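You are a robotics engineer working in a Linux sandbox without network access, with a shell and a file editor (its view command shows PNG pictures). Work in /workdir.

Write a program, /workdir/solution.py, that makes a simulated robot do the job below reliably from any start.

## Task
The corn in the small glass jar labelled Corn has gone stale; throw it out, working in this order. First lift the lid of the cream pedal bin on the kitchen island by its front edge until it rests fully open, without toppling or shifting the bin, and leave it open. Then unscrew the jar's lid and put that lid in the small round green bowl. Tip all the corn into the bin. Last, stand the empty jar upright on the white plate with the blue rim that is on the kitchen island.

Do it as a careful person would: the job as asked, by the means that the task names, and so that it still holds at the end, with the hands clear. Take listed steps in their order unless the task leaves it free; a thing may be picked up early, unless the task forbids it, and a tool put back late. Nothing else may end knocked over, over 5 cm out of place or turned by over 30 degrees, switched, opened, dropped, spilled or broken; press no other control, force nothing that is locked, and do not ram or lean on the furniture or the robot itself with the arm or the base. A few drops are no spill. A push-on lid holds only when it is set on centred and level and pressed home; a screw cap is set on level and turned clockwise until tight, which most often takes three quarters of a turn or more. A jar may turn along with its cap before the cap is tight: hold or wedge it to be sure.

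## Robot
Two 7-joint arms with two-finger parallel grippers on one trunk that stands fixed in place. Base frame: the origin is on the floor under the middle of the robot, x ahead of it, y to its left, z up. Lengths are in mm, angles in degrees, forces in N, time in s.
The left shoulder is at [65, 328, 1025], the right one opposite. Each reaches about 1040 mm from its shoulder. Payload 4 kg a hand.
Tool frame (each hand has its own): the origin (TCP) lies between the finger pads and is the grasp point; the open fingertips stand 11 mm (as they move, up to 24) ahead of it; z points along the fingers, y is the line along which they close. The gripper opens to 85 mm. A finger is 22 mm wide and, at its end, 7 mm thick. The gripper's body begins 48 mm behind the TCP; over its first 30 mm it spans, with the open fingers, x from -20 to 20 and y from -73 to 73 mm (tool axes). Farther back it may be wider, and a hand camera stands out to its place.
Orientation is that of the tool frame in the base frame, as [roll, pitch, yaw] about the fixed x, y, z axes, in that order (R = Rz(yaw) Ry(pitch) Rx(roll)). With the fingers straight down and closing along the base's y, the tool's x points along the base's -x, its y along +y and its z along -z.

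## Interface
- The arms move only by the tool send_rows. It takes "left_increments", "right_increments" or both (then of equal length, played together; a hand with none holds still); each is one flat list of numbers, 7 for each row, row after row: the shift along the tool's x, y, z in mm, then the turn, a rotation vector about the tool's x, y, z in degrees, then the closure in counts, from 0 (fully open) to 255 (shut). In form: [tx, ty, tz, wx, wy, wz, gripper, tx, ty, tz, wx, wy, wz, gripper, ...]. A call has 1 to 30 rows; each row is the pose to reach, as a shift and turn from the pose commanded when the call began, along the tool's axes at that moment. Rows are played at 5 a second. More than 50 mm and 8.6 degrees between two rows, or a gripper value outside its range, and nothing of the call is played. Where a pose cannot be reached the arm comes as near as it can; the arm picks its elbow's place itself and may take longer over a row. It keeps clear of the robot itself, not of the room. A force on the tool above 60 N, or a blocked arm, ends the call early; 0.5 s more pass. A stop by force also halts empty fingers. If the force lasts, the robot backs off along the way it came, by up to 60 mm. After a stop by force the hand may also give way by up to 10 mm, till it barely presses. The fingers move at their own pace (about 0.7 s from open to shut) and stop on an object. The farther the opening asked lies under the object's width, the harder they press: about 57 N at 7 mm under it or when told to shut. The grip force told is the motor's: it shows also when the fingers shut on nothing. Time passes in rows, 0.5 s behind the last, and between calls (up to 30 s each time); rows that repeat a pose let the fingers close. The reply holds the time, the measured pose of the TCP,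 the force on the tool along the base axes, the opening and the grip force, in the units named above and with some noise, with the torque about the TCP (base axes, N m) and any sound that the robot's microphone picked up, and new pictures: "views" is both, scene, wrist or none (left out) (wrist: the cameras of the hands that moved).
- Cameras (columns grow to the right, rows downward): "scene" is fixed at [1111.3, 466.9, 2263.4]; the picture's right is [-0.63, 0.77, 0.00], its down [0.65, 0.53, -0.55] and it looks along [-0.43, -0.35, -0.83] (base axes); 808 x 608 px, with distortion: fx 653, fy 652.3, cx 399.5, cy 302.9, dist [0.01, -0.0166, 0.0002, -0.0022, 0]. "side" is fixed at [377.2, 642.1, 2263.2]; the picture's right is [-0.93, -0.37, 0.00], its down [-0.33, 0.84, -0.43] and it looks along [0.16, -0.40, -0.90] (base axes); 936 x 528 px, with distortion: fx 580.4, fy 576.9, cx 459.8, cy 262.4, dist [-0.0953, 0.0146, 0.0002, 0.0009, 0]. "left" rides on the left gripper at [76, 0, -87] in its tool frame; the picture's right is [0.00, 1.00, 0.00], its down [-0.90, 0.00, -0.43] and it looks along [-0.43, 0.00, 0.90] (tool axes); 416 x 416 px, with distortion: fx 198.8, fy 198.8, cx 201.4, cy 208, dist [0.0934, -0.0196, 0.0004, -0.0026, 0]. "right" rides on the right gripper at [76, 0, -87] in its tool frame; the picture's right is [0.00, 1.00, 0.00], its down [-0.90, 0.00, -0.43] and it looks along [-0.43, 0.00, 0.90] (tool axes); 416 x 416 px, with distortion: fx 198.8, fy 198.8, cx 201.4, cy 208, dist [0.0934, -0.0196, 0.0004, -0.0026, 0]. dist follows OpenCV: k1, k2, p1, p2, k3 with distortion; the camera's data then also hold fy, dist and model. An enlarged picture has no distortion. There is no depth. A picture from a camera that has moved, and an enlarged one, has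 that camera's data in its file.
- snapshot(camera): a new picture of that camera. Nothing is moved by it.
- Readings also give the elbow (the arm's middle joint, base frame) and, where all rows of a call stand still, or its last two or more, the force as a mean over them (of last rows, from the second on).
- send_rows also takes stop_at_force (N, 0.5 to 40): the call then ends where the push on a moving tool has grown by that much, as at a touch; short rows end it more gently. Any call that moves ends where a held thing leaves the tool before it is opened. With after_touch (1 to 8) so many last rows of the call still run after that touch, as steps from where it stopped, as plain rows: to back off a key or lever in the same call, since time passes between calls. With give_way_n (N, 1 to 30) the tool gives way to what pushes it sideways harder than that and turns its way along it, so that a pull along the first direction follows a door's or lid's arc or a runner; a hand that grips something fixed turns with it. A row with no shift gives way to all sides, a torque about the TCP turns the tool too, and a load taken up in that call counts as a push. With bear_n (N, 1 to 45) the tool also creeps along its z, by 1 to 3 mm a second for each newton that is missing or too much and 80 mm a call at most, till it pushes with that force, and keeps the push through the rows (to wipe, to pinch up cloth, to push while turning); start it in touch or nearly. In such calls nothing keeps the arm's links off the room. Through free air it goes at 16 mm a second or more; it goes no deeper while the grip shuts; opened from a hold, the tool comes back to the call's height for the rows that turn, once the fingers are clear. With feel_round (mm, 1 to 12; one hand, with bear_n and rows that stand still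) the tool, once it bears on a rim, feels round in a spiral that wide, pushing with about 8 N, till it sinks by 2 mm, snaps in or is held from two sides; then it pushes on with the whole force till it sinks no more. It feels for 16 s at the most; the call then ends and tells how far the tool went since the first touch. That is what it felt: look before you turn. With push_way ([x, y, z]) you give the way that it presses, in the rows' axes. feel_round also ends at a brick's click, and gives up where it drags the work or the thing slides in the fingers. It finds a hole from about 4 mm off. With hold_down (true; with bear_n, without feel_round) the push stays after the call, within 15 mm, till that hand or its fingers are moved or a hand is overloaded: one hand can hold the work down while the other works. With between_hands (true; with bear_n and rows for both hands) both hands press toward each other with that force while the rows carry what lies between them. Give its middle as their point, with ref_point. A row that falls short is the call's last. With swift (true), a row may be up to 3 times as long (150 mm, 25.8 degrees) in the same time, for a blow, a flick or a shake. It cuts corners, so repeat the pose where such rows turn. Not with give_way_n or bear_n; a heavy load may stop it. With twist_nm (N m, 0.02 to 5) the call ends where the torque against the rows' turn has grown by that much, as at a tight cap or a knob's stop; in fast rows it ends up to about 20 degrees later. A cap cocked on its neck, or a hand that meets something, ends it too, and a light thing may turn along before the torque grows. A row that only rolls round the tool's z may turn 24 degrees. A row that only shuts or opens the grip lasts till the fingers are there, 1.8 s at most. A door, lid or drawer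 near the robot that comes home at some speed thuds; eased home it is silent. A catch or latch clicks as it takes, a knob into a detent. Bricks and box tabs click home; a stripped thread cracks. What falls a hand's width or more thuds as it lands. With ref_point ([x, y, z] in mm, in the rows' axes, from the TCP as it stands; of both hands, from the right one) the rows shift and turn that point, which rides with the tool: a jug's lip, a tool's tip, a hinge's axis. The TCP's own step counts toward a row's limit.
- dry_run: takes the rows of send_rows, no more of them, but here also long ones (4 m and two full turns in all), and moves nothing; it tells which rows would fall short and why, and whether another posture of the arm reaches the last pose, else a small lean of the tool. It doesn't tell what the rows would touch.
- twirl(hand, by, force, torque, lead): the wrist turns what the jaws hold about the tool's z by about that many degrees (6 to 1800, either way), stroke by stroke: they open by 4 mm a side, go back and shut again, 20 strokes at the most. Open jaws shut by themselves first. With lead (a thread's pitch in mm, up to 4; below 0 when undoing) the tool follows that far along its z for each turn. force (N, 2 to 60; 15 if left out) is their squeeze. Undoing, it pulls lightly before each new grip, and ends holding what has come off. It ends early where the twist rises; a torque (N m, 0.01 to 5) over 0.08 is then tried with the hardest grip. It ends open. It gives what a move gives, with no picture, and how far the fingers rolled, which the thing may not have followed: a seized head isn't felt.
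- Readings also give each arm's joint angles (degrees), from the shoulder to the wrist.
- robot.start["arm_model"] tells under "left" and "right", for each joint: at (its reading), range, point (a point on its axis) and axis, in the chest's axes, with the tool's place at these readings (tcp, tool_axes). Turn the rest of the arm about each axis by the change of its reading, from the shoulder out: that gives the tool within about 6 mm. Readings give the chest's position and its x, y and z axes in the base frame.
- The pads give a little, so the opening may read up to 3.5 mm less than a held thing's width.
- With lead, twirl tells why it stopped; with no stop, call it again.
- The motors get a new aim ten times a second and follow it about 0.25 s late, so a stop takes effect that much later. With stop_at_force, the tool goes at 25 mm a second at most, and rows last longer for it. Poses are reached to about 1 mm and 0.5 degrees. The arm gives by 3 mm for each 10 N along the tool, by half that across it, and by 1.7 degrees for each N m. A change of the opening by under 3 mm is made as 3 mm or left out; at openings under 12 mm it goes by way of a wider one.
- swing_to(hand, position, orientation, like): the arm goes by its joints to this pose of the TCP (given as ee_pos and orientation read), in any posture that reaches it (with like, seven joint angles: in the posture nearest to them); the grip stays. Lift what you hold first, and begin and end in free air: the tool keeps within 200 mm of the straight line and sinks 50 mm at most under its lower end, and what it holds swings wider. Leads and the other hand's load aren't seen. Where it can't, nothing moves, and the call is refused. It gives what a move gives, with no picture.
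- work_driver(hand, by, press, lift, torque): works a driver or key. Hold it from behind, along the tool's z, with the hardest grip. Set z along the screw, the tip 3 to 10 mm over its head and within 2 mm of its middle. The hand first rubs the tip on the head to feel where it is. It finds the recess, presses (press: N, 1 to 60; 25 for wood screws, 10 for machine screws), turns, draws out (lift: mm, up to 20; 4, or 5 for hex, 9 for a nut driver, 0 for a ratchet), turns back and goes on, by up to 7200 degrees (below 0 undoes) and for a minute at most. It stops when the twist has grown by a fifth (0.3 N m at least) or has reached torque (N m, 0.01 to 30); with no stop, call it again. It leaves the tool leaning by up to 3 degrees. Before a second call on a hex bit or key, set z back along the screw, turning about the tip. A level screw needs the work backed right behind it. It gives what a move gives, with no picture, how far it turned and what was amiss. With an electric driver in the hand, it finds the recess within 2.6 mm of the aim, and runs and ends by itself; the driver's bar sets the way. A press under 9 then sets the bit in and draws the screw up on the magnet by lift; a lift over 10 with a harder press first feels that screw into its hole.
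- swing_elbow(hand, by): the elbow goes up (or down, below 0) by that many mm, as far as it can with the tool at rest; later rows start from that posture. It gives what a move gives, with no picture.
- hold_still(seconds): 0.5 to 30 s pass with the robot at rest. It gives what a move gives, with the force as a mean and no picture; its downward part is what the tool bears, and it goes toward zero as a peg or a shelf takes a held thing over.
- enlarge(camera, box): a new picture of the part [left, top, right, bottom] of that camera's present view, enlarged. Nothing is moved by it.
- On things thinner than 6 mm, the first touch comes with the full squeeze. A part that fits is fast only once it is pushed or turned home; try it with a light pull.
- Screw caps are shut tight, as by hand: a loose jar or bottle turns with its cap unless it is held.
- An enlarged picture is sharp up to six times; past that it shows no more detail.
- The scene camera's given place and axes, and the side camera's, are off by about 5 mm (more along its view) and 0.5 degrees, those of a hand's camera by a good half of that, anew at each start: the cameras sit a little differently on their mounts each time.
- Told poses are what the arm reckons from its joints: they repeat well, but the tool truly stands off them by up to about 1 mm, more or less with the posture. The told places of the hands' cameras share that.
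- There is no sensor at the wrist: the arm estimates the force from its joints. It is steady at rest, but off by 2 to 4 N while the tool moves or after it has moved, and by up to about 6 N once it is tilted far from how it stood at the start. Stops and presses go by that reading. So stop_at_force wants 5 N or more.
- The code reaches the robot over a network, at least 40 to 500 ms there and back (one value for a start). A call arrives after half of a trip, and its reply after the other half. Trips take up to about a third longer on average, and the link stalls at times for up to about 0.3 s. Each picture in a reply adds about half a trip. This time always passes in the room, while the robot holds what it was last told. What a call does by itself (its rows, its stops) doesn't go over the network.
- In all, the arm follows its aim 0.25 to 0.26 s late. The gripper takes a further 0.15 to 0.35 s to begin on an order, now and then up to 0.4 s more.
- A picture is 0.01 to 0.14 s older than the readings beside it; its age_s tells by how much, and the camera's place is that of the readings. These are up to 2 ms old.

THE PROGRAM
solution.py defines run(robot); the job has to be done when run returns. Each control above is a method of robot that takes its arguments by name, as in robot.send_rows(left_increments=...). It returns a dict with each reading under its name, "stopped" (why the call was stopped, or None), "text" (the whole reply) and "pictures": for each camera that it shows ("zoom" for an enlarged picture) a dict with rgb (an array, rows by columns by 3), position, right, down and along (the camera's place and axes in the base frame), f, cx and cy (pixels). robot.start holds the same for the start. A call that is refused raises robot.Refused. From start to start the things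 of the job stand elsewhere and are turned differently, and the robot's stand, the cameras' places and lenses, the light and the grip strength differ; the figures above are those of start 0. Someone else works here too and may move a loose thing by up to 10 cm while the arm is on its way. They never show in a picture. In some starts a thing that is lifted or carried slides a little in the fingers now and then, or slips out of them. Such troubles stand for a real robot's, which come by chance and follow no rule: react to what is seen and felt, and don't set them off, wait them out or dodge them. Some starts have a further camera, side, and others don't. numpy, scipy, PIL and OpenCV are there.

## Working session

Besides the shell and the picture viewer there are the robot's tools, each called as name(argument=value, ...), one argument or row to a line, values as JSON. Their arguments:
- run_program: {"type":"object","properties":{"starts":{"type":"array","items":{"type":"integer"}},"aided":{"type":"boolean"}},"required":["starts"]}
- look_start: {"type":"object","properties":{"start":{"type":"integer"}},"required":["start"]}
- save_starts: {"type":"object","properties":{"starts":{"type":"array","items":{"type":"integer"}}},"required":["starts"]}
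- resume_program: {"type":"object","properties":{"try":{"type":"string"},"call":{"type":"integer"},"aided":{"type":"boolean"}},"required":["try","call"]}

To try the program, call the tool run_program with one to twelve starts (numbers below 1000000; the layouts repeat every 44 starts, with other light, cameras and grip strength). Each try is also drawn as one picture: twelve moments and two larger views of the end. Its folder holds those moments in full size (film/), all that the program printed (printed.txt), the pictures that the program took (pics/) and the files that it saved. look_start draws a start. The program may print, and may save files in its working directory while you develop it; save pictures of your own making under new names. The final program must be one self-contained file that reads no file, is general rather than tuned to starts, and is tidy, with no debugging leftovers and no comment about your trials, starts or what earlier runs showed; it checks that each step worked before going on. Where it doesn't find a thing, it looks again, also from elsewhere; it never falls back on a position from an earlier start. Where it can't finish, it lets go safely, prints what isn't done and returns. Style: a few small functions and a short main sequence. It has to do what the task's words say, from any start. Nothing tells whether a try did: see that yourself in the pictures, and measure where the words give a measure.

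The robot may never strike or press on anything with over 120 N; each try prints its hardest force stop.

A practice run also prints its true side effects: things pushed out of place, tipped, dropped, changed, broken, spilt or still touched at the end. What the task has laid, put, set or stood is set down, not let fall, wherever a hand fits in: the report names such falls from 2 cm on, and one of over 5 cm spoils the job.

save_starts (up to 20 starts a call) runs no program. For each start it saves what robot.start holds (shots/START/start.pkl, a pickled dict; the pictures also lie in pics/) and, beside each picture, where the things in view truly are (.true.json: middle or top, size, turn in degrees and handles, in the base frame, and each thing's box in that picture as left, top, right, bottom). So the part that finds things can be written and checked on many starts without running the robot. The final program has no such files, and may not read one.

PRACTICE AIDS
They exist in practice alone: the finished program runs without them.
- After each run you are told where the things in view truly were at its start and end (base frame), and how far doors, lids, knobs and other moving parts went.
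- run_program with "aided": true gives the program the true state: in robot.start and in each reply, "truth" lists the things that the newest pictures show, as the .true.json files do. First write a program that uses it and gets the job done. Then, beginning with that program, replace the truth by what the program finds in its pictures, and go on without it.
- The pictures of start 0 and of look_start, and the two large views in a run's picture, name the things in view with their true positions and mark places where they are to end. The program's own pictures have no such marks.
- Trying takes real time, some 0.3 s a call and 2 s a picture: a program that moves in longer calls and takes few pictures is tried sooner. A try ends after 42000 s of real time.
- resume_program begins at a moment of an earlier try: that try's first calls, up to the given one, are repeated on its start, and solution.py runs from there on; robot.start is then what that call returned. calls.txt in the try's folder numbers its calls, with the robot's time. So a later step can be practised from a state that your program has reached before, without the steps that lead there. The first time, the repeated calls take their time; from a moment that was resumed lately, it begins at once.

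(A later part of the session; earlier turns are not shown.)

```bash
cd /workdir; cat > summ.py <<'E'
import pickle,json,glob,os,numpy as np
for s in sorted(int(os.path.basename(p)) for p in glob.glob('shots/*')):
    d=pickle.load(open(f'shots/{s}/start.pkl','rb'))
    T={}
    for f in glob.glob(f'shots/{s}/pics/*.true.json'):
        for t in json.load(open(f))['things']:
            T[(t['name'],tuple(t['centre']))]=t
    print(s, list(d['pictures']), 'chest',d['chest position'], 'L',d['left_ee_pos'],'R',d['right_ee_pos'], 'scene',d['pictures']['scene']['position'], d['pictures']['scene']['rgb'].shape)
    for k,t in sorted(T.items()):
        if t['name'] in('pedal','lid'): continue
        print('    ',t['name'],t['centre'],t.get('size',''),t.get('yaw',''),t.get('foot_top_z',''),t.get('handles',''),t.get('pivot',''),t.get('shut_open',''))
E
python3 summ.py | head -330
```

```text
0 ['scene', 'right', 'left', 'side'] chest [-0.0, 0.0, 1024.9] L [373.3, 335.4, 1129.1] R [373.4, -335.7, 1129.4] scene [1111.3  466.9 2263.4] (608, 808, 3)
     corn storage jar [593.0, 549.0, 999.0] [76.0, 76.0, 118.0] -41.0 [940.0, 1058.0]   
     enamel bowl [435.0, 388.0, 961.0] [140.0, 140.0, 41.0] 150.0 [940.0, 981.0]   
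     pedal bin [665.0, 212.0, 1112.0] [250.0, 250.0, 345.0] -45.0 [940.0, 1285.0]   
     pedal bin lid [664.0, 211.0, 1303.0]    [[568.0, 115.0, 1291.0]] [753.0, 301.0, 1289.0] [0.0, 94.0]
     plate [997.0, -126.0, 949.0] [200.0, 200.0, 18.0] 174.0 [940.0, 958.0]   
     red peas storage jar [665.0, 481.0, 999.0] [76.0, 76.0, 118.0] -55.0 [940.0, 1058.0]   
1 ['scene', 'right', 'left', 'side'] chest [-0.3, 0.1, 1024.7] L [373.6, 335.7, 1129.1] R [373.9, -335.8, 1129.2] scene [1057.2  -62.5 2338.5] (608, 808, 3)
     corn storage jar [689.0, 569.0, 999.0] [76.0, 76.0, 118.0] -55.0 [940.0, 1058.0]   
     enamel bowl [523.0, 375.0, 961.0] [140.0, 140.0, 41.0] -34.0 [940.0, 981.0]   
     pedal bin [700.0, 177.0, 1112.0] [250.0, 250.0, 345.0] -45.0 [940.0, 1285.0]   
     pedal bin lid [699.0, 176.0, 1303.0]    [[603.0, 80.0, 1291.0]] [788.0, 265.0, 1289.0] [0.0, 94.0]
     plate [963.0, -119.0, 949.0] [200.0, 200.0, 18.0] 66.0 [940.0, 958.0]   
     red peas storage jar [700.0, 445.0, 999.0] [76.0, 76.0, 118.0] -55.0 [940.0, 1058.0]   
2 ['scene', 'right', 'left', 'side'] chest [-0.0, 0.0, 1024.8] L [374.1, 335.4, 1129.2] R [373.5, -335.5, 1129.8] scene [1256.3  506.1 2096.5] (608, 808, 3)
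     corn storage jar [627.0, 582.0, 999.0] [76.0, 76.0, 118.0] 130.0 [940.0, 1058.0]   
     enamel bowl [457.0, 374.0, 961.0] [140.0, 140.0, 41.0] 123.0 [940.0, 981.0]   
     pedal bin [665.0, 212.0, 1112.0] [250.0, 250.0, 345.0] -45.0 [940.0, 1285.0]   
     pedal bin lid [664.0, 211.0, 1303.0]    [[568.0, 115.0, 1291.0]] [753.0, 301.0, 1289.0] [0.0, 94.0]
     plate [980.0, -82.0, 949.0] [200.0, 200.0, 18.0] 47.0 [940.0, 958.0]   
     red peas storage jar [665.0, 481.0, 999.0] [76.0, 76.0, 118.0] -55.0 [940.0, 1058.0]   
3 ['scene', 'right', 'left', 'side'] chest [0.0, -0.1, 1024.9] L [374.0, 335.7, 1129.3] R [373.7, -335.7, 1129.2] scene [ 279.5 -106.2 2341.2] (608, 808, 3)
     corn storage jar [698.0, 653.0, 999.0] [76.0, 76.0, 118.0] -44.0 [940.0, 1058.0]   
     enamel bowl [443.0, 394.0, 961.0] [140.0, 140.0, 41.0] 133.0 [940.0, 981.0]   
     pedal bin [700.0, 247.0, 1112.0] [250.0, 250.0, 345.0] -45.0 [940.0, 1285.0]   
     pedal bin lid [699.0, 247.0, 1303.0]    [[603.0, 151.0, 1291.0]] [788.0, 336.0, 1289.0] [0.0, 94.0]
     plate [897.0, 11.0, 949.0] [200.0, 200.0, 18.0] -142.0 [940.0, 958.0]   
     red peas storage jar [700.0, 516.0, 999.0] [76.0, 76.0, 118.0] -55.0 [940.0, 1058.0]   
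4 ['scene', 'right', 'left', 'side'] chest [-0.1, -0.1, 1025.0] L [373.9, 335.1, 1129.0] R [373.3, -335.5, 1129.0] scene [1349.8  302.5 2120.6] (608, 808, 3)
     corn storage jar [654.0, 605.0, 999.0] [76.0, 76.0, 118.0] -55.0 [940.0, 1058.0]   
     enamel bowl [472.0, 380.0, 961.0] [140.0, 140.0, 41.0] 153.0 [940.0, 981.0]   
     pedal bin [665.0, 212.0, 1112.0] [250.0, 250.0, 345.0] -45.0 [940.0, 1285.0]   
     pedal bin lid [664.0, 211.0, 1303.0]    [[568.0, 115.0, 1291.0]] [753.0, 301.0, 1289.0] [0.0, 94.0]
     plate [943.0, -74.0, 949.0] [200.0, 200.0, 18.0] 79.0 [940.0, 958.0]   
     red peas storage jar [665.0, 481.0, 999.0] [76.0, 76.0, 118.0] -55.0 [940.0, 1058.0]   
5 ['scene', 'right', 'left', 'side'] chest [0.0, -0.0, 1024.9] L [374.3, 335.1, 1129.8] R [373.3, -335.5, 1129.4] scene [1043.1  529.  2229.2] (608, 808, 3)
     corn storage jar [654.0, 605.0, 999.0] [76.0, 76.0, 118.0] -55.0 [940.0, 1058.0]   
     enamel bowl [480.0, 349.0, 961.0] [140.0, 140.0, 41.0] -58.0 [940.0, 981.0]   
     pedal bin [665.0, 212.0, 1112.0] [250.0, 250.0, 345.0] -45.0 [940.0, 1285.0]   
     pedal bin lid [664.0, 211.0, 1303.0]    [[568.0, 115.0, 1291.0]] [753.0, 301.0, 1289.0] [0.0, 94.0]
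     plate [932.0, -76.0, 949.0] [200.0, 200.0, 18.0] -96.0 [940.0, 958.0]   
     red peas storage jar [665.0, 481.0, 999.0] [76.0, 76.0, 118.0] -55.0 [940.0, 1058.0]   
6 ['scene', 'right', 'left', 'side'] chest [0.2, 0.1, 1024.8] L [373.8, 335.7, 1129.3] R [373.4, -335.6, 1129.4] scene [ 941.9  785.4 2143.9] (608, 808, 3)
     corn storage jar [654.0, 675.0, 999.0] [76.0, 76.0, 118.0] -55.0 [940.0, 1058.0]   
     enamel bowl [515.0, 443.0, 961.0] [140.0, 140.0, 41.0] 142.0 [940.0, 981.0]   
     pedal bin [665.0, 283.0, 1112.0] [250.0, 250.0, 345.0] -45.0 [940.0, 1285.0]   
     pedal bin lid [664.0, 282.0, 1303.0]    [[568.0, 186.0, 1291.0]] [753.0, 371.0, 1289.0] [0.0, 94.0]
     plate [923.0, -39.0, 949.0] [200.0, 200.0, 18.0] 70.0 [940.0, 958.0]   
     red peas storage jar [665.0, 552.0, 999.0] [76.0, 76.0, 118.0] -55.0 [940.0, 1058.0]   
7 ['scene', 'right', 'left', 'side'] chest [-0.0, -0.0, 1024.9] L [373.8, 335.6, 1129.2] R [373.2, -335.2, 1129.2] scene [ 564.1  504.8 2324. ] (608, 808, 3)
     corn storage jar [654.0, 605.0, 999.0] [76.0, 76.0, 118.0] -55.0 [940.0, 1058.0]   
     enamel bowl [505.0, 402.0, 961.0] [140.0, 140.0, 41.0] 18.0 [940.0, 981.0]   
     pedal bin [665.0, 212.0, 1112.0] [250.0, 250.0, 345.0] -45.0 [940.0, 1285.0]   
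     pedal bin lid [664.0, 211.0, 1303.0]    [[568.0, 115.0, 1291.0]] [753.0, 301.0, 1289.0] [0.0, 94.0]
     plate [911.0, -30.0, 949.0] [200.0, 200.0, 18.0] 23.0 [940.0, 958.0]   
     red peas storage jar [665.0, 481.0, 999.0] [76.0, 76.0, 118.0] -55.0 [940.0, 1058.0]   
8 ['scene', 'right', 'left', 'side'] chest [0.1, 0.1, 1024.8] L [373.6, 335.8, 1129.0] R [373.2, -335.1, 1129.4] scene [1023.2  744.6 2136.5] (608, 808, 3)
     corn storage jar [689.0, 640.0, 999.0] [76.0, 76.0, 118.0] -55.0 [940.0, 1058.0]   
     enamel bowl [486.0, 417.0, 961.0] [140.0, 140.0, 41.0] -73.0 [940.0, 981.0]   
     pedal bin [700.0, 247.0, 1112.0] [250.0, 250.0, 345.0] -45.0 [940.0, 1285.0]   
     pedal bin lid [699.0, 247.0, 1303.0]    [[603.0, 151.0, 1291.0]] [788.0, 336.0, 1289.0] [0.0, 94.0]
     plate [993.0, -95.0, 949.0] [200.0, 200.0, 18.0] 175.0 [940.0, 958.0]   
     red peas storage jar [700.0, 516.0, 999.0] [76.0, 76.0, 118.0] -55.0 [940.0, 1058.0]   
9 ['scene', 'right', 'left', 'side'] chest [0.0, -0.1, 1024.6] L [374.2, 335.8, 1129.4] R [373.1, -335.1, 1129.5] scene [ 561.4  -55.9 2345.4] (608, 808, 3)
     corn storage jar [654.0, 534.0, 999.0] [76.0, 76.0, 118.0] -55.0 [940.0, 1058.0]   
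     enamel bowl [471.0, 279.0, 961.0] [140.0, 140.0, 41.0] -141.0 [940.0, 981.0]   
     pedal bin [665.0, 141.0, 1112.0] [250.0, 250.0, 345.0] -45.0 [940.0, 1285.0]   
     pedal bin lid [664.0, 141.0, 1303.0]    [[568.0, 45.0, 1291.0]] [753.0, 230.0, 1289.0] [0.0, 94.0]
     pestle [775.0, 370.0, 961.0] [200.0, 46.0, 46.0] -135.0 [931.0, 990.0]   
     plate [814.0, -76.0, 949.0] [200.0, 200.0, 18.0] 46.0 [940.0, 958.0]   
     red peas storage jar [665.0, 410.0, 999.0] [76.0, 76.0, 118.0] -55.0 [940.0, 1058.0]   
10 ['scene', 'right', 'left', 'side'] chest [0.0, -0.1, 1024.8] L [373.8, 335.2, 1129.3] R [373.4, -335.3, 1129.5] scene [1049.7  692.1 2163.2] (608, 808, 3)
     corn storage jar [654.0, 675.0, 999.0] [76.0, 76.0, 118.0] -55.0 [940.0, 1058.0]   
     enamel bowl [459.0, 467.0, 961.0] [140.0, 140.0, 41.0] 52.0 [940.0, 981.0]   
     pedal bin [665.0, 283.0, 1112.0] [250.0, 250.0, 345.0] -45.0 [940.0, 1285.0]   
     pedal bin lid [664.0, 282.0, 1303.0]    [[568.0, 186.0, 1291.0]] [753.0, 371.0, 1289.0] [0.0, 94.0]
     plate [937.0, -36.0, 949.0] [200.0, 200.0, 18.0] -118.0 [940.0, 958.0]   
     red peas storage jar [665.0, 552.0, 999.0] [76.0, 76.0, 118.0] -55.0 [940.0, 1058.0]   
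11 ['scene', 'right', 'left', 'side'] chest [0.1, 0.1, 1024.9] L [374.0, 335.4, 1129.2] R [373.3, -335.6, 1129.3] scene [1152.3  749.4 2050.3] (608, 808, 3)
     corn storage jar [689.0, 640.0, 999.0] [76.0, 76.0, 118.0] -55.0 [940.0, 1058.0]   
     enamel bowl [523.0, 382.0, 961.0] [140.0, 140.0, 41.0] 37.0 [940.0, 981.0]   
     pedal bin [700.0, 247.0, 1112.0] [250.0, 250.0, 345.0] -45.0 [940.0, 1285.0]   
     pedal bin lid [699.0, 247.0, 1303.0]    [[603.0, 151.0, 1291.0]] [788.0, 336.0, 1289.0] [0.0, 94.0]
     plate [983.0, -98.0, 949.0] [200.0, 200.0, 18.0] 32.0 [940.0, 958.0]   
     red peas storage jar [700.0, 516.0, 999.0] [76.0, 76.0, 118.0] -55.0 [940.0, 1058.0]   
12 ['scene', 'right', 'left', 'side'] chest [0.2, -0.1, 1024.7] L [373.6, 335.6, 1128.9] R [373.7, -336.1, 1129.3] scene [ 917.1  695.1 2119.1] (608, 808, 3)
     corn storage jar [689.0, 569.0, 999.0] [76.0, 76.0, 118.0] -55.0 [940.0, 1058.0]   
     enamel bowl [505.0, 378.0, 961.0] [140.0, 140.0, 41.0] 98.0 [940.0, 981.0]   
     pedal bin [700.0, 177.0, 1112.0] [250.0, 250.0, 345.0] -45.0 [940.0, 1285.0]   
     pedal bin lid [699.0, 176.0, 1303.0]    [[603.0, 80.0, 1291.0]] [788.0, 265.0, 1289.0] [0.0, 94.0]
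     plate [888.0, -57.0, 949.0] [200.0, 200.0, 18.0] 161.0 [940.0, 958.0]   
     red peas storage jar [700.0, 445.0, 999.0] [76.0, 76.0, 118.0] -55.0 [940.0, 1058.0]   
13 ['scene', 'right', 'left', 'side'] chest [-0.0, 0.1, 1024.8] L [374.2, 335.6, 1129.1] R [373.4, -335.2, 1129.1] scene [ 963.7  612.7 2193.6] (608, 808, 3)
     corn storage jar [622.0, 508.0, 999.0] [76.0, 76.0, 118.0] 139.0 [940.0, 1058.0]   
     enamel bowl [505.0, 328.0, 961.0] [140.0, 140.0, 41.0] -141.0 [940.0, 981.0]   
     pedal bin [665.0, 141.0, 1112.0] [250.0, 250.0, 345.0] -45.0 [940.0, 1285.0]   
     pedal bin lid [664.0, 141.0, 1303.0]    [[568.0, 45.0, 1291.0]] [753.0, 230.0, 1289.0] [0.0, 94.0]
     pestle [775.0, 370.0, 961.0] [200.0, 46.0, 46.0] -135.0 [931.0, 990.0]   
     plate [996.0, -212.0, 949.0] [200.0, 200.0, 18.0] -52.0 [940.0, 958.0]   
     red peas storage jar [665.0, 410.0, 999.0] [76.0, 76.0, 118.0] -55.0 [940.0, 1058.0]   
14 ['scene', 'right', 'left', 'side'] chest [-0.1, 0.1, 1025.0] L [373.8, 335.3, 1129.3] R [374.0, -335.9, 1129.1] scene [ 982.2   -7.2 2332.4] (608, 808, 3)
     corn storage jar [654.0, 463.0, 999.0] [76.0, 76.0, 118.0] -55.0 [940.0, 1058.0]   
     enamel bowl [503.0, 309.0, 961.0] [140.0, 140.0, 41.0] -128.0 [940.0, 981.0]   
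     pedal bin [665.0, 71.0, 1112.0] [250.0, 250.0, 345.0] -45.0 [940.0, 1285.0]   
     pedal bin lid [664.0, 70.0, 1303.0]    [[568.0, -26.0, 1291.0]] [753.0, 159.0, 1289.0] [0.0, 94.0]
     pestle [775.0, 299.0, 961.0] [200.0, 46.0, 46.0] -135.0 [931.0, 990.0]   
     plate [881.0, -195.0, 949.0] [200.0, 200.0, 18.0] -106.0 [940.0, 958.0]   
     red peas storage jar [665.0, 339.0, 999.0] [76.0, 76.0, 118.0] -55.0 [940.0, 1058.0]   
15 ['scene', 'right', 'left', 'side'] chest [-0.1, -0.1, 1024.9] L [373.8, 335.3, 1129.3] R [373.4, -335.7, 1129.0] scene [1068.2  785.  1977.1] (608, 808, 3)
     corn storage jar [619.0, 640.0, 999.0] [76.0, 76.0, 118.0] -55.0 [940.0, 1058.0]   
     enamel bowl [472.0, 462.0, 961.0] [140.0, 140.0, 41.0] -71.0 [940.0, 981.0]   
     pedal bin [629.0, 247.0, 1112.0] [250.0, 250.0, 345.0] -45.0 [940.0, 1285.0]   
     pedal bin lid [629.0, 247.0, 1303.0]    [[532.0, 151.0, 1291.0]] [718.0, 336.0, 1289.0] [0.0, 94.0]
     pestle [740.0, 476.0, 961.0] [200.0, 46.0, 46.0] -135.0 [931.0, 990.0]   
     plate [787.0, 18.0, 949.0] [200.0, 200.0, 18.0] -57.0 [940.0, 958.0]   
     red peas storage jar [629.0, 516.0, 999.0] [76.0, 76.0, 118.0] -55.0 [940.0, 1058.0]   
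16 ['scene', 'right', 'left', 'side'] chest [-0.2, -0.0, 1024.6] L [373.6, 335.6, 1129.0] R [373.6, -335.2, 1129.0] scene [1052.7   50.2 2320. ] (608, 808, 3)
     corn storage jar [654.0, 392.0, 999.0] [76.0, 76.0, 118.0] -55.0 [940.0, 1058.0]   
     enamel bowl [479.0, 187.0, 961.0] [140.0, 140.0, 41.0] 50.0 [940.0, 981.0]   
     pedal bin [665.0, 0.0, 1112.0] [250.0, 250.0, 345.0] -45.0 [940.0, 1285.0]   
     pedal bin lid [664.0, -1.0, 1303.0]    [[568.0, -97.0, 1291.0]] [753.0, 88.0, 1289.0] [0.0, 94.0]
     plate [904.0, -293.0, 949.0] [200.0, 200.0, 18.0] 18.0 [940.0, 958.0]   
     red peas storage jar [665.0, 269.0, 999.0] [76.0, 76.0, 118.0] -55.0 [940.0, 1058.0]   
17 ['scene', 'right', 'left', 'side'] chest [-0.1, -0.1, 1024.7] L [374.3, 336.0, 1129.0] R [373.5, -335.6, 1128.9] scene [ 542.  -334.1 2328.8] (608, 808, 3)
     corn storage jar [654.0, 534.0, 999.0] [76.0, 76.0, 118.0] -55.0 [940.0, 1058.0]   
     enamel bowl [427.0, 272.0, 961.0] [140.0, 140.0, 41.0] 30.0 [940.0, 981.0]   
     pedal bin [665.0, 141.0, 1112.0] [250.0, 250.0, 345.0] -45.0 [940.0, 1285.0]   
     pedal bin lid [664.0, 141.0, 1303.0]    [[568.0, 45.0, 1291.0]] [753.0, 230.0, 1289.0] [0.0, 94.0]
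     pestle [775.0, 370.0, 961.0] [200.0, 46.0, 46.0] -135.0 [931.0, 990.0]   
     plate [912.0, -110.0, 949.0] [200.0, 200.0, 18.0] 36.0 [940.0, 958.0]   
     red peas storage jar [665.0, 410.0, 999.0] [76.0, 76.0, 118.0] -55.0 [940.0, 1058.0]   
18 ['scene', 'right', 'left', 'side'] chest [-0.1, 0.0, 1024.8] L [374.5, 336.0, 1129.0] R [373.4, -335.0, 1129.2] scene [1102.3  443.5 2222.4] (608, 808, 3)
     corn storage jar [619.0, 640.0, 999.0] [76.0, 76.0, 118.0] -55.0 [940.0, 1058.0]   
     enamel bowl [451.0, 441.0, 961.0] [140.0, 140.0, 41.0] -13.0 [940.0, 981.0]   
     pedal bin [629.0, 247.0, 1112.0] [250.0, 250.0, 345.0] -45.0 [940.0, 1285.0]   
     pedal bin lid [629.0, 247.0, 1303.0]    [[532.0, 151.0, 1291.0]] [718.0, 336.0, 1289.0] [0.0, 94.0]
     pestle [740.0, 476.0, 961.0] [200.0, 46.0, 46.0] -135.0 [931.0, 990.0]   
     plate [888.0, -17.0, 949.0] [200.0, 200.0, 18.0] 6.0 [940.0, 958.0]   
     red peas storage jar [629.0, 516.0, 999.0] [76.0, 76.0, 118.0] -55.0 [940.0, 1058.0]   
19 ['scene', 'right', 'left', 'side'] chest [0.2, -0.0, 1024.6] L [373.4, 335.7, 1129.4] R [373.2, -335.9, 1129.2] scene [ 795.1  392.2 2328.8] (608, 808, 3)
     corn storage jar [689.0, 569.0, 999.0] [76.0, 76.0, 118.0] -55.0 [940.0, 1058.0]   
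     enamel bowl [506.0, 326.0, 961.0] [140.0, 140.0, 41.0] -14.0 [940.0, 981.0]   
     pedal bin [700.0, 177.0, 1112.0] [250.0, 250.0, 345.0] -45.0 [940.0, 1285.0]   
     pedal bin lid [699.0, 176.0, 1303.0]    [[603.0, 80.0, 1291.0]] [788.0, 265.0, 1289.0] [0.0, 94.0]
     plate [949.0, -79.0, 949.0] [200.0, 200.0, 18.0] -42.0 [940.0, 958.0]   
     red peas storage jar [700.0, 445.0, 999.0] [76.0, 76.0, 118.0] -55.0 [940.0, 1058.0]   
20 ['scene', 'right', 'left', 'side'] chest [-0.0, 0.1, 1024.8] L [373.5, 336.1, 1129.1] R [373.3, -335.5, 1129.2] scene [1199.1  506.4 2147.2] (608, 808, 3)
     corn storage jar [654.0, 605.0, 999.0] [76.0, 76.0, 118.0] -55.0 [940.0, 1058.0]   
     enamel bowl [469.0, 397.0, 961.0] [140.0, 140.0, 41.0] -54.0 [940.0, 981.0]   
     pedal bin [665.0, 212.0, 1112.0] [250.0, 250.0, 345.0] -45.0 [940.0, 1285.0]   
     pedal bin lid [664.0, 211.0, 1303.0]    [[568.0, 115.0, 1291.0]] [753.0, 301.0, 1289.0] [0.0, 94.0]
     plate [971.0, -104.0, 949.0] [200.0, 200.0, 18.0] 141.0 [940.0, 958.0]   
     red peas storage jar [665.0, 481.0, 999.0] [76.0, 76.0, 118.0] -55.0 [940.0, 1058.0]   
< truncated lines 155-180 >
...12.0] [250.0, 250.0, 345.0] -45.0 [940.0, 1285.0]   
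     pedal bin lid [664.0, 211.0, 1303.0]    [[568.0, 115.0, 1291.0]] [753.0, 301.0, 1289.0] [0.0, 94.0]
     plate [839.0, 1.0, 949.0] [200.0, 200.0, 18.0] -48.0 [940.0, 958.0]   
     red peas storage jar [665.0, 481.0, 999.0] [76.0, 76.0, 118.0] -55.0 [940.0, 1058.0]   
25 ['scene', 'right', 'left', 'side'] chest [0.1, 0.2, 1024.8] L [373.4, 335.0, 1128.8] R [373.8, -335.5, 1128.7] scene [1383.5  -21.  2182. ] (608, 808, 3)
     corn storage jar [654.0, 463.0, 999.0] [76.0, 76.0, 118.0] -55.0 [940.0, 1058.0]   
     enamel bowl [486.0, 225.0, 961.0] [140.0, 140.0, 41.0] 146.0 [940.0, 981.0]   
     pedal bin [665.0, 71.0, 1112.0] [250.0, 250.0, 345.0] -45.0 [940.0, 1285.0]   
     pedal bin lid [664.0, 70.0, 1303.0]    [[568.0, -26.0, 1291.0]] [753.0, 159.0, 1289.0] [0.0, 94.0]
     pestle [775.0, 299.0, 961.0] [200.0, 46.0, 46.0] -135.0 [931.0, 990.0]   
     plate [972.0, -293.0, 949.0] [200.0, 200.0, 18.0] -162.0 [940.0, 958.0]   
     red peas storage jar [665.0, 339.0, 999.0] [76.0, 76.0, 118.0] -55.0 [940.0, 1058.0]   
26 ['scene', 'right', 'left', 'side'] chest [0.0, 0.1, 1024.9] L [373.7, 335.7, 1128.9] R [373.2, -334.6, 1129.4] scene [1283.   213.7 2198. ] (608, 808, 3)
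     corn storage jar [654.0, 392.0, 999.0] [76.0, 76.0, 118.0] -55.0 [940.0, 1058.0]   
     enamel bowl [499.0, 161.0, 961.0] [140.0, 140.0, 41.0] -50.0 [940.0, 981.0]   
     pedal bin [665.0, 0.0, 1112.0] [250.0, 250.0, 345.0] -45.0 [940.0, 1285.0]   
     pedal bin lid [664.0, -1.0, 1303.0]    [[568.0, -97.0, 1291.0]] [753.0, 88.0, 1289.0] [0.0, 94.0]
     plate [961.0, -323.0, 949.0] [200.0, 200.0, 18.0] -74.0 [940.0, 958.0]   
     red peas storage jar [665.0, 269.0, 999.0] [76.0, 76.0, 118.0] -55.0 [940.0, 1058.0]   
27 ['scene', 'right', 'left', 'side'] chest [0.1, 0.2, 1024.8] L [374.3, 335.5, 1129.3] R [373.5, -335.4, 1129.2] scene [ 832.   682.6 2099.7] (608, 808, 3)
     corn storage jar [628.0, 371.0, 999.0] [76.0, 76.0, 118.0] -41.0 [940.0, 1058.0]   
     enamel bowl [468.0, 208.0, 961.0] [140.0, 140.0, 41.0] -55.0 [940.0, 981.0]   
     pedal bin [665.0, 0.0, 1112.0] [250.0, 250.0, 345.0] -45.0 [940.0, 1285.0]   
     pedal bin lid [664.0, -1.0, 1303.0]    [[568.0, -97.0, 1291.0]] [753.0, 88.0, 1289.0] [0.0, 94.0]
     plate [963.0, -300.0, 949.0] [200.0, 200.0, 18.0] -67.0 [940.0, 958.0]   
     red peas storage jar [665.0, 269.0, 999.0] [76.0, 76.0, 118.0] -55.0 [940.0, 1058.0]   
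28 ['scene', 'right', 'left', 'side'] chest [0.1, -0.2, 1024.6] L [373.7, 335.7, 1129.2] R [373.3, -334.9, 1129.3] scene [ 361.6  271.5 2316.2] (608, 808, 3)
     corn storage jar [654.0, 392.0, 999.0] [76.0, 76.0, 118.0] -55.0 [940.0, 1058.0]   
     enamel bowl [483.0, 196.0, 961.0] [140.0, 140.0, 41.0] 143.0 [940.0, 981.0]   
     pedal bin [665.0, 0.0, 1112.0] [250.0, 250.0, 345.0] -45.0 [940.0, 1285.0]   
     pedal bin lid [664.0, -1.0, 1303.0]    [[568.0, -97.0, 1291.0]] [753.0, 88.0, 1289.0] [0.0, 94.0]
     plate [945.0, -259.0, 949.0] [200.0, 200.0, 18.0] -49.0 [940.0, 958.0]   
     red peas storage jar [665.0, 269.0, 999.0] [76.0, 76.0, 118.0] -55.0 [940.0, 1058.0]   
29 ['scene', 'right', 'left', 'side'] chest [0.1, 0.0, 1024.9] L [374.0, 335.3, 1129.2] R [373.5, -335.2, 1129.0] scene [ 222.5  600.7 2186.8] (608, 808, 3)
     corn storage jar [654.0, 605.0, 999.0] [76.0, 76.0, 118.0] -55.0 [940.0, 1058.0]   
     enamel bowl [482.0, 394.0, 961.0] [140.0, 140.0, 41.0] 148.0 [940.0, 981.0]   
     pedal bin [665.0, 212.0, 1112.0] [250.0, 250.0, 345.0] -45.0 [940.0, 1285.0]   
     pedal bin lid [664.0, 211.0, 1303.0]    [[568.0, 115.0, 1291.0]] [753.0, 301.0, 1289.0] [0.0, 94.0]
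     plate [942.0, -127.0, 949.0] [200.0, 200.0, 18.0] -112.0 [940.0, 958.0]   
     red peas storage jar [665.0, 481.0, 999.0] [76.0, 76.0, 118.0] -55.0 [940.0, 1058.0]   
30 ['scene', 'right', 'left', 'side'] chest [0.1, -0.0, 1024.8] L [373.3, 335.4, 1129.1] R [373.7, -335.5, 1129.5] scene [ 469.4  682.5 2210.9] (608, 808, 3)
     corn storage jar [654.0, 605.0, 999.0] [76.0, 76.0, 118.0] -55.0 [940.0, 1058.0]   
     enamel bowl [448.0, 327.0, 961.0] [140.0, 140.0, 41.0] -35.0 [940.0, 981.0]   
     pedal bin [665.0, 212.0, 1112.0] [250.0, 250.0, 345.0] -45.0 [940.0, 1285.0]   
     pedal bin lid [664.0, 211.0, 1303.0]    [[568.0, 115.0, 1291.0]] [753.0, 301.0, 1289.0] [0.0, 94.0]
     plate [936.0, -110.0, 949.0] [200.0, 200.0, 18.0] -117.0 [940.0, 958.0]   
     red peas storage jar [665.0, 481.0, 999.0] [76.0, 76.0, 118.0] -55.0 [940.0, 1058.0]   
31 ['scene', 'right', 'left', 'side'] chest [-0.0, 0.0, 1024.9] L [373.8, 335.8, 1129.4] R [373.4, -334.7, 1129.5] scene [1269.5  507.  2040.3] (608, 808, 3)
     corn storage jar [654.0, 605.0, 999.0] [76.0, 76.0, 118.0] -55.0 [940.0, 1058.0]   
     enamel bowl [427.0, 371.0, 961.0] [140.0, 140.0, 41.0] 153.0 [940.0, 981.0]   
     pedal bin [633.0, 231.0, 1112.0] [250.0, 250.0, 345.0] -47.0 [940.0, 1285.0]   
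     pedal bin lid [632.0, 231.0, 1303.0]    [[532.0, 138.0, 1291.0]] [725.0, 316.0, 1289.0] [0.0, 94.0]
     plate [867.0, -55.0, 949.0] [200.0, 200.0, 18.0] -32.0 [940.0, 958.0]   
     red peas storage jar [665.0, 481.0, 999.0] [76.0, 76.0, 118.0] -55.0 [940.0, 1058.0]   
32 ['scene', 'right', 'left', 'side'] chest [0.1, 0.1, 1024.8] L [373.4, 335.0, 1129.2] R [373.4, -335.8, 1129.6] scene [ 467.5 -311.1 2318. ] (608, 808, 3)
     corn storage jar [619.0, 640.0, 999.0] [76.0, 76.0, 118.0] -55.0 [940.0, 1058.0]   
     enamel bowl [385.0, 384.0, 961.0] [140.0, 140.0, 41.0] -152.0 [940.0, 981.0]   
     pedal bin [629.0, 247.0, 1112.0] [250.0, 250.0, 345.0] -45.0 [940.0, 1285.0]   
     pedal bin lid [629.0, 247.0, 1303.0]    [[532.0, 151.0, 1291.0]] [718.0, 336.0, 1289.0] [0.0, 94.0]
     pestle [740.0, 476.0, 961.0] [200.0, 46.0, 46.0] -135.0 [931.0, 990.0]   
     plate [861.0, -23.0, 949.0] [200.0, 200.0, 18.0] -63.0 [940.0, 958.0]   
     red peas storage jar [629.0, 516.0, 999.0] [76.0, 76.0, 118.0] -55.0 [940.0, 1058.0]   
33 ['scene', 'right', 'left', 'side'] chest [-0.0, 0.2, 1024.9] L [373.9, 336.4, 1129.2] R [373.7, -335.7, 1129.7] scene [1137.8  621.7 2133.6] (608, 808, 3)
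     corn storage jar [725.0, 605.0, 999.0] [76.0, 76.0, 118.0] -55.0 [940.0, 1058.0]   
     enamel bowl [583.0, 365.0, 961.0] [140.0, 140.0, 41.0] -128.0 [940.0, 981.0]   
     pedal bin [735.0, 212.0, 1112.0] [250.0, 250.0, 345.0] -45.0 [940.0, 1285.0]   
     pedal bin lid [735.0, 211.0, 1303.0]    [[639.0, 115.0, 1291.0]] [824.0, 301.0, 1289.0] [0.0, 94.0]
     plate [965.0, -90.0, 949.0] [200.0, 200.0, 18.0] 118.0 [940.0, 958.0]   
     red peas storage jar [735.0, 481.0, 999.0] [76.0, 76.0, 118.0] -55.0 [940.0, 1058.0]   
34 ['scene', 'right', 'left', 'side'] chest [-0.0, -0.0, 1024.9] L [373.9, 336.4, 1128.8] R [373.3, -335.4, 1129.3] scene [1548.7   90.5 1917.1] (608, 808, 3)
     corn storage jar [654.0, 392.0, 999.0] [76.0, 76.0, 118.0] -55.0 [940.0, 1058.0]   
     enamel bowl [544.0, 188.0, 961.0] [140.0, 140.0, 41.0] 142.0 [940.0, 981.0]   
     pedal bin [665.0, 0.0, 1112.0] [250.0, 250.0, 345.0] -45.0 [940.0, 1285.0]   
     pedal bin lid [664.0, -1.0, 1303.0]    [[568.0, -97.0, 1291.0]] [753.0, 88.0, 1289.0] [0.0, 94.0]
     plate [930.0, -268.0, 949.0] [200.0, 200.0, 18.0] 79.0 [940.0, 958.0]   
     red peas storage jar [665.0, 269.0, 999.0] [76.0, 76.0, 118.0] -55.0 [940.0, 1058.0]   
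35 ['scene', 'right', 'left', 'side'] chest [-0.0, 0.2, 1024.9] L [373.3, 335.3, 1128.5] R [373.3, -335.5, 1129.1] scene [ 802.8  685.4 2182.8] (608, 808, 3)
     corn storage jar [654.0, 605.0, 999.0] [76.0, 76.0, 118.0] -55.0 [940.0, 1058.0]   
     enamel bowl [453.0, 320.0, 961.0] [140.0, 140.0, 41.0] -57.0 [940.0, 981.0]   
     pedal bin [665.0, 212.0, 1112.0] [250.0, 250.0, 345.0] -45.0 [940.0, 1285.0]   
     pedal bin lid [664.0, 211.0, 1303.0]    [[568.0, 115.0, 1291.0]] [753.0, 301.0, 1289.0] [0.0, 94.0]
     plate [875.0, -21.0, 949.0] [200.0, 200.0, 18.0] 43.0 [940.0, 958.0]   
     red peas storage jar [665.0, 481.0, 999.0] [76.0, 76.0, 118.0] -55.0 [940.0, 1058.0]   
36 ['scene', 'right', 'left', 'side'] chest [-0.1, 0.0, 1024.7] L [373.8, 335.3, 1129.3] R [372.7, -336.3, 1129.2] scene [ 973.4  239.4 2307.6] (608, 808, 3)
     corn storage jar [654.0, 605.0, 999.0] [76.0, 76.0, 118.0] -55.0 [940.0, 1058.0]   
     enamel bowl [456.0, 391.0, 961.0] [140.0, 140.0, 41.0] 106.0 [940.0, 981.0]   
     pedal bin [665.0, 212.0, 1112.0] [250.0, 250.0, 345.0] -45.0 [940.0, 1285.0]   
     pedal bin lid [664.0, 211.0, 1303.0]    [[568.0, 115.0, 1291.0]] [753.0, 301.0, 1289.0] [0.0, 94.0]
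     plate [865.0, -25.0, 949.0] [200.0, 200.0, 18.0] 58.0 [940.0, 958.0]   
     red peas storage jar [665.0, 481.0, 999.0] [76.0, 76.0, 118.0] -55.0 [940.0, 1058.0]   
37 ['scene', 'right', 'left', 'side'] chest [0.0, -0.0, 1024.7] L [373.9, 335.5, 1129.2] R [373.4, -335.4, 1129.0] scene [ 406.2 -216.1 2321.5] (608, 808, 3)
     corn storage jar [689.0, 640.0, 999.0] [76.0, 76.0, 118.0] -55.0 [940.0, 1058.0]   
     enamel bowl [503.0, 414.0, 961.0] [140.0, 140.0, 41.0] -133.0 [940.0, 981.0]   
     pedal bin [700.0, 247.0, 1112.0] [250.0, 250.0, 345.0] -45.0 [940.0, 1285.0]   
     pedal bin lid [699.0, 247.0, 1303.0]    [[603.0, 151.0, 1291.0]] [788.0, 336.0, 1289.0] [0.0, 94.0]
     plate [885.0, 65.0, 949.0] [200.0, 200.0, 18.0] -131.0 [940.0, 958.0]   
     red peas storage jar [700.0, 516.0, 999.0] [76.0, 76.0, 118.0] -55.0 [940.0, 1058.0]   
38 ['scene', 'right', 'left', 'side'] chest [-0.2, 0.1, 1024.7] L [373.5, 335.4, 1128.6] R [373.4, -335.2, 1129.3] scene [ 995.3  636.9 2194.8] (608, 808, 3)
     corn storage jar [689.0, 640.0, 999.0] [76.0, 76.0, 118.0] -55.0 [940.0, 1058.0]   
     enamel bowl [477.0, 370.0, 961.0] [140.0, 140.0, 41.0] -43.0 [940.0, 981.0]   
     pedal bin [700.0, 247.0, 1112.0] [250.0, 250.0, 345.0] -45.0 [940.0, 1285.0]   
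     pedal bin lid [699.0, 247.0, 1303.0]    [[603.0, 151.0, 1291.0]] [788.0, 336.0, 1289.0] [0.0, 94.0]
     plate [903.0, -30.0, 949.0] [200.0, 200.0, 18.0] 147.0 [940.0, 958.0]   
     red peas storage jar [700.0, 516.0, 999.0] [76.0, 76.0, 118.0] -55.0 [940.0, 1058.0]   
39 ['scene', 'right', 'left', 'side'] chest [0.2, 0.1, 1024.8] L [373.9, 335.8, 1129.0] R [373.3, -335.5, 1129.2] scene [ 910.8  618.1 2132.4] (608, 808, 3)
     corn storage jar [654.0, 392.0, 999.0] [76.0, 76.0, 118.0] -55.0 [940.0, 1058.0]   
     enamel bowl [460.0, 120.0, 961.0] [140.0, 140.0, 41.0] -114.0 [940.0, 981.0]   
     pedal bin [665.0, 0.0, 1112.0] [250.0, 250.0, 345.0] -45.0 [940.0, 1285.0]   
     pedal bin lid [664.0, -1.0, 1303.0]    [[568.0, -97.0, 1291.0]] [753.0, 88.0, 1289.0] [0.0, 94.0]
     plate [976.0, -272.0, 949.0] [200.0, 200.0, 18.0] -138.0 [940.0, 958.0]   
     red peas storage jar [665.0, 269.0, 999.0] [76.0, 76.0, 118.0] -55.0 [940.0, 1058.0]   
40 ['scene', 'right', 'left', 'side'] chest [0.1, 0.1, 1024.7] L [373.8, 335.5, 1129.0] R [373.4, -334.8, 1129.6] scene [1191.6  543.2 2168.5] (608, 808, 3)
     corn storage jar [689.0, 640.0, 999.0] [76.0, 76.0, 118.0] -55.0 [940.0, 1058.0]   
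     enamel bowl [534.0, 426.0, 961.0] [140.0, 140.0, 41.0] 51.0 [940.0, 981.0]   
     pedal bin [700.0, 247.0, 1112.0] [250.0, 250.0, 345.0] -45.0 [940.0, 1285.0]   
     pedal bin lid [699.0, 247.0, 1303.0]    [[603.0, 151.0, 1291.0]] [788.0, 336.0, 1289.0] [0.0, 94.0]
     plate [965.0, -56.0, 949.0] [200.0, 200.0, 18.0] -12.0 [940.0, 958.0]   
     red peas storage jar [700.0, 516.0, 999.0] [76.0, 76.0, 118.0] -55.0 [940.0, 1058.0]   
41 ['scene', 'right', 'left', 'side'] chest [-0.1, 0.0, 1024.9] L [373.9, 335.8, 1129.5] R [373.4, -335.7, 1129.5] scene [1551.7   31.2 1903.3] (608, 808, 3)
     corn storage jar [654.0, 605.0, 999.0] [76.0, 76.0, 118.0] -55.0 [940.0, 1058.0]   
     enamel bowl [530.0, 431.0, 961.0] [140.0, 140.0, 41.0] -138.0 [940.0, 981.0]   
     pedal bin [665.0, 212.0, 1112.0] [250.0, 250.0, 345.0] -45.0 [940.0, 1285.0]   
     pedal bin lid [664.0, 211.0, 1303.0]    [[568.0, 115.0, 1291.0]] [753.0, 301.0, 1289.0] [0.0, 94.0]
     plate [928.0, -81.0, 949.0] [200.0, 200.0, 18.0] 172.0 [940.0, 958.0]   
     red peas storage jar [665.0, 481.0, 999.0] [76.0, 76.0, 118.0] -55.0 [940.0, 1058.0]   
42 ['scene', 'right', 'left', 'side'] chest [-0.1, 0.1, 1025.0] L [374.0, 335.3, 1129.4] R [373.5, -335.4, 1129.5] scene [ 277.3  166.7 2338.1] (608, 808, 3)
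     corn storage jar [654.0, 605.0, 999.0] [76.0, 76.0, 118.0] -55.0 [940.0, 1058.0]   
     enamel bowl [465.0, 354.0, 961.0] [140.0, 140.0, 41.0] 40.0 [940.0, 981.0]   
     pedal bin [665.0, 212.0, 1112.0] [250.0, 250.0, 345.0] -45.0 [940.0, 1285.0]   
     pedal bin lid [664.0, 211.0, 1303.0]    [[568.0, 115.0, 1291.0]] [753.0, 301.0, 1289.0] [0.0, 94.0]
     plate [840.0, 16.0, 949.0] [200.0, 200.0, 18.0] -35.0 [940.0, 958.0]   
     red peas storage jar [665.0, 481.0, 999.0] [76.0, 76.0, 118.0] -55.0 [940.0, 1058.0]   
43 ['scene', 'right', 'left', 'side'] chest [-0.1, -0.1, 1024.8] L [374.2, 335.4, 1129.1] R [373.4, -335.7, 1128.9] scene [1339.7  343.3 2118.5] (608, 808, 3)
     corn storage jar [689.0, 569.0, 999.0] [76.0, 76.0, 118.0] -55.0 [940.0, 1058.0]   
     enamel bowl [546.0, 348.0, 961.0] [140.0, 140.0, 41.0] -35.0 [940.0, 981.0]   
     pedal bin [700.0, 177.0, 1112.0] [250.0, 250.0, 345.0] -45.0 [940.0, 1285.0]   
     pedal bin lid [699.0, 176.0, 1303.0]    [[603.0, 80.0, 1291.0]] [788.0, 265.0, 1289.0] [0.0, 94.0]
     plate [986.0, -100.0, 949.0] [200.0, 200.0, 18.0] 56.0 [940.0, 958.0]   
     red peas storage jar [700.0, 445.0, 999.0] [76.0, 76.0, 118.0] -55.0 [940.0, 1058.0]   
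44 ['scene', 'right', 'left', 'side'] chest [-0.0, -0.1, 1024.8] L [373.9, 335.3, 1129.2] R [373.1, -335.4, 1129.1] scene [1006.7  538.3 2275.3] (608, 808, 3)
     corn storage jar [593.0, 549.0, 999.0] [76.0, 76.0, 118.0] -41.0 [940.0, 1058.0]   
     enamel bowl [435.0, 388.0, 961.0] [140.0, 140.0, 41.0] 150.0 [940.0, 981.0]   
     pedal bin [665.0, 212.0, 1112.0] [250.0, 250.0, 345.0] -45.0 [940.0, 1285.0]   
     pedal bin lid [664.0, 211.0, 1303.0]    [[568.0, 115.0, 1291.0]] [753.0, 301.0, 1289.0] [0.0, 94.0]
     plate [997.0, -126.0, 949.0] [200.0, 200.0, 18.0] 174.0 [940.0, 958.0]   
     red peas storage jar [665.0, 481.0, 999.0] [76.0, 76.0, 118.0] -55.0 [940.0, 1058.0]   
45 ['scene', 'right', 'left', 'side'] chest [-0.0, -0.0, 1024.8] L [373.6, 335.5, 1129.0] R [373.4, -335.7, 1129.3] scene [ 932.7  906.8 1919.2] (608, 808, 3)
     corn storage jar [689.0, 569.0, 999.0] [76.0, 76.0, 118.0] -55.0 [940.0, 1058.0]   
     enamel bowl [523.0, 375.0, 961.0] [140.0, 140.0, 41.0] -34.0 [940.0, 981.0]   
     pedal bin [700.0, 177.0, 1112.0] [250.0, 250.0, 345.0] -45.0 [940.0, 1285.0]   
     pedal bin lid [699.0, 176.0, 1303.0]    [[603.0, 80.0, 1291.0]] [788.0, 265.0, 1289.0] [0.0, 94.0]
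     plate [963.0, -119.0, 949.0] [200.0, 200.0, 18.0] 66.0 [940.0, 958.0]   Exception ignored on flushing sys.stdout:
BrokenPipeError: [Errno 32] Broken pipe
```

```bash
cd /workdir; cat > common.py <<'E'
import pickle,json,glob,os,numpy as np,cv2
def load(s): return pickle.load(open(f'/workdir/shots/{s}/start.pkl','rb'))
def truth(s):
    T={}
    for f in glob.glob(f'/workdir/shots/{s}/pics/*.true.json'):
        for t in json.load(open(f))['things']:
            if t['name']!='lid': T[t['name']]=t
    return T
def starts(): return sorted(int(os.path.basename(p)) for p in glob.glob('/workdir/shots/*'))
def montage(ims,cols,size,labels=None):
    out=[]
    for i,im in enumerate(ims):
        im=cv2.resize(im,size,interpolation=cv2.INTER_AREA if im.shape[1]>size[0] else cv2.INTER_CUBIC).copy()
        if labels: cv2.putText(im,str(labels[i]),(4,18),0,0.6,(255,255,0),2)
        out.append(im)
    while len(out)%cols: out.append(np.zeros_like(out[0]))
    return np.vstack([np.hstack(out[i:i+cols]) for i in range(0,len(out),cols)])
def save(n,im): cv2.imwrite(n,im[...,::-1] if im.ndim==3 else im)
E
mkdir -p v; python3 -c "
from common import *
for s in range(44):
    T=truth(s); b=np.array(T['pedal bin']['centre'][:2])
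    f=lambda n:(np.array(T[n]['centre'][:2])).astype(int).tolist()
    r=lambda n:(np.array(T[n]['centre'][:2])-b).astype(int).tolist()
    d=lambda a,c:int(np.linalg.norm(np.array(f(a))-f(c)))
    print(s,'bin',b.astype(int).tolist(),int(T['pedal bin']['yaw']),'corn',f('corn storage jar'),r('corn storage jar'),'peas',r('red peas storage jar'),'dj',d('corn storage jar','red peas storage jar'),'bowl',r('enamel bowl'),'dbj',d('corn storage jar','enamel bowl'),'plate',f('plate'),r('plate'),len(load(s)['pictures']))
S=list(range(0,12))
save('v/m.png',montage([load(s)['pictures']['scene']['rgb'] for s in S],3,(640,480),S))
S=list(range(12,24))
save('v/m2.png',montage([load(s)['pictures']['scene']['rgb'] for s in S],3,(640,480),S))
"
```

```text
0 bin [665, 212] -45 corn [593, 549] [-72, 337] peas [0, 269] dj 99 bowl [-230, 176] dbj 225 plate [997, -126] [332, -338] 4
1 bin [700, 177] -45 corn [689, 569] [-11, 392] peas [0, 268] dj 124 bowl [-177, 198] dbj 255 plate [963, -119] [263, -296] 4
2 bin [665, 212] -45 corn [627, 582] [-38, 370] peas [0, 269] dj 107 bowl [-208, 162] dbj 268 plate [980, -82] [315, -294] 4
3 bin [700, 247] -45 corn [698, 653] [-2, 406] peas [0, 269] dj 137 bowl [-257, 147] dbj 363 plate [897, 11] [197, -236] 4
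4 bin [665, 212] -45 corn [654, 605] [-11, 393] peas [0, 269] dj 124 bowl [-193, 168] dbj 289 plate [943, -74] [278, -286] 4
5 bin [665, 212] -45 corn [654, 605] [-11, 393] peas [0, 269] dj 124 bowl [-185, 137] dbj 309 plate [932, -76] [267, -288] 4
6 bin [665, 283] -45 corn [654, 675] [-11, 392] peas [0, 269] dj 123 bowl [-150, 160] dbj 270 plate [923, -39] [258, -322] 4
7 bin [665, 212] -45 corn [654, 605] [-11, 393] peas [0, 269] dj 124 bowl [-160, 190] dbj 251 plate [911, -30] [246, -242] 4
8 bin [700, 247] -45 corn [689, 640] [-11, 393] peas [0, 269] dj 124 bowl [-214, 170] dbj 301 plate [993, -95] [293, -342] 4
9 bin [665, 141] -45 corn [654, 534] [-11, 393] peas [0, 269] dj 124 bowl [-194, 138] dbj 313 plate [814, -76] [149, -217] 4
10 bin [665, 283] -45 corn [654, 675] [-11, 392] peas [0, 269] dj 123 bowl [-206, 184] dbj 285 plate [937, -36] [272, -319] 4
11 bin [700, 247] -45 corn [689, 640] [-11, 393] peas [0, 269] dj 124 bowl [-177, 135] dbj 306 plate [983, -98] [283, -345] 4
12 bin [700, 177] -45 corn [689, 569] [-11, 392] peas [0, 268] dj 124 bowl [-195, 201] dbj 265 plate [888, -57] [188, -234] 4
13 bin [665, 141] -45 corn [622, 508] [-43, 367] peas [0, 269] dj 107 bowl [-160, 187] dbj 214 plate [996, -212] [331, -353] 4
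14 bin [665, 71] -45 corn [654, 463] [-11, 392] peas [0, 268] dj 124 bowl [-162, 238] dbj 215 plate [881, -195] [216, -266] 4
15 bin [629, 247] -45 corn [619, 640] [-10, 393] peas [0, 269] dj 124 bowl [-157, 215] dbj 230 plate [787, 18] [158, -229] 4
16 bin [665, 0] -45 corn [654, 392] [-11, 392] peas [0, 269] dj 123 bowl [-186, 187] dbj 269 plate [904, -293] [239, -293] 4
17 bin [665, 141] -45 corn [654, 534] [-11, 393] peas [0, 269] dj 124 bowl [-238, 131] dbj 346 plate [912, -110] [247, -251] 4
18 bin [629, 247] -45 corn [619, 640] [-10, 393] peas [0, 269] dj 124 bowl [-178, 194] dbj 260 plate [888, -17] [259, -264] 4
19 bin [700, 177] -45 corn [689, 569] [-11, 392] peas [0, 268] dj 124 bowl [-194, 149] dbj 304 plate [949, -79] [249, -256] 4
20 bin [665, 212] -45 corn [654, 605] [-11, 393] peas [0, 269] dj 124 bowl [-196, 185] dbj 278 plate [971, -104] [306, -316] 4
21 bin [700, 177] -45 corn [689, 569] [-11, 392] peas [0, 268] dj 124 bowl [-192, 167] dbj 288 plate [902, -95] [202, -272] 4
22 bin [665, -71] -45 corn [663, 338] [-2, 409] peas [0, 269] dj 140 bowl [-172, 172] dbj 291 plate [908, -362] [243, -291] 4
23 bin [665, 71] -45 corn [586, 400] [-79, 329] peas [0, 268] dj 99 bowl [-193, 149] dbj 213 plate [966, -245] [301, -316] 4
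24 bin [665, 212] -45 corn [654, 605] [-11, 393] peas [0, 269] dj 124 bowl [-172, 158] dbj 284 plate [839, 1] [174, -211] 4
25 bin [665, 71] -45 corn [654, 463] [-11, 392] peas [0, 268] dj 124 bowl [-179, 154] dbj 291 plate [972, -293] [307, -364] 4
26 bin [665, 0] -45 corn [654, 392] [-11, 392] peas [0, 269] dj 123 bowl [-166, 161] dbj 278 plate [961, -323] [296, -323] 4
27 bin [665, 0] -45 corn [628, 371] [-37, 371] peas [0, 269] dj 108 bowl [-197, 208] dbj 228 plate [963, -300] [298, -300] 4
28 bin [665, 0] -45 corn [654, 392] [-11, 392] peas [0, 269] dj 123 bowl [-182, 196] dbj 260 plate [945, -259] [280, -259] 4
29 bin [665, 212] -45 corn [654, 605] [-11, 393] peas [0, 269] dj 124 bowl [-183, 182] dbj 272 plate [942, -127] [277, -339] 4
30 bin [665, 212] -45 corn [654, 605] [-11, 393] peas [0, 269] dj 124 bowl [-217, 115] dbj 346 plate [936, -110] [271, -322] 4
31 bin [633, 231] -47 corn [654, 605] [21, 374] peas [32, 250] dj 124 bowl [-206, 140] dbj 326 plate [867, -55] [234, -286] 4
32 bin [629, 247] -45 corn [619, 640] [-10, 393] peas [0, 269] dj 124 bowl [-244, 137] dbj 346 plate [861, -23] [232, -270] 4
33 bin [735, 212] -45 corn [725, 605] [-10, 393] peas [0, 269] dj 124 bowl [-152, 153] dbj 278 plate [965, -90] [230, -302] 4
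34 bin [665, 0] -45 corn [654, 392] [-11, 392] peas [0, 269] dj 123 bowl [-121, 188] dbj 231 plate [930, -268] [265, -268] 4
35 bin [665, 212] -45 corn [654, 605] [-11, 393] peas [0, 269] dj 124 bowl [-212, 108] dbj 348 plate [875, -21] [210, -233] 4
36 bin [665, 212] -45 corn [654, 605] [-11, 393] peas [0, 269] dj 124 bowl [-209, 179] dbj 291 plate [865, -25] [200, -237] 4
37 bin [700, 247] -45 corn [689, 640] [-11, 393] peas [0, 269] dj 124 bowl [-197, 167] dbj 292 plate [885, 65] [185, -182] 4
38 bin [700, 247] -45 corn [689, 640] [-11, 393] peas [0, 269] dj 124 bowl [-223, 123] dbj 343 plate [903, -30] [203, -277] 4
39 bin [665, 0] -45 corn [654, 392] [-11, 392] peas [0, 269] dj 123 bowl [-205, 120] dbj 334 plate [976, -272] [311, -272] 4
40 bin [700, 247] -45 corn [689, 640] [-11, 393] peas [0, 269] dj 124 bowl [-166, 179] dbj 264 plate [965, -56] [265, -303] 4
41 bin [665, 212] -45 corn [654, 605] [-11, 393] peas [0, 269] dj 124 bowl [-135, 219] dbj 213 plate [928, -81] [263, -293] 4
42 bin [665, 212] -45 corn [654, 605] [-11, 393] peas [0, 269] dj 124 bowl [-200, 142] dbj 314 plate [840, 16] [175, -196] 4
43 bin [700, 177] -45 corn [689, 569] [-11, 392] peas [0, 268] dj 124 bowl [-154, 171] dbj 263 plate [986, -100] [286, -277] 4
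```

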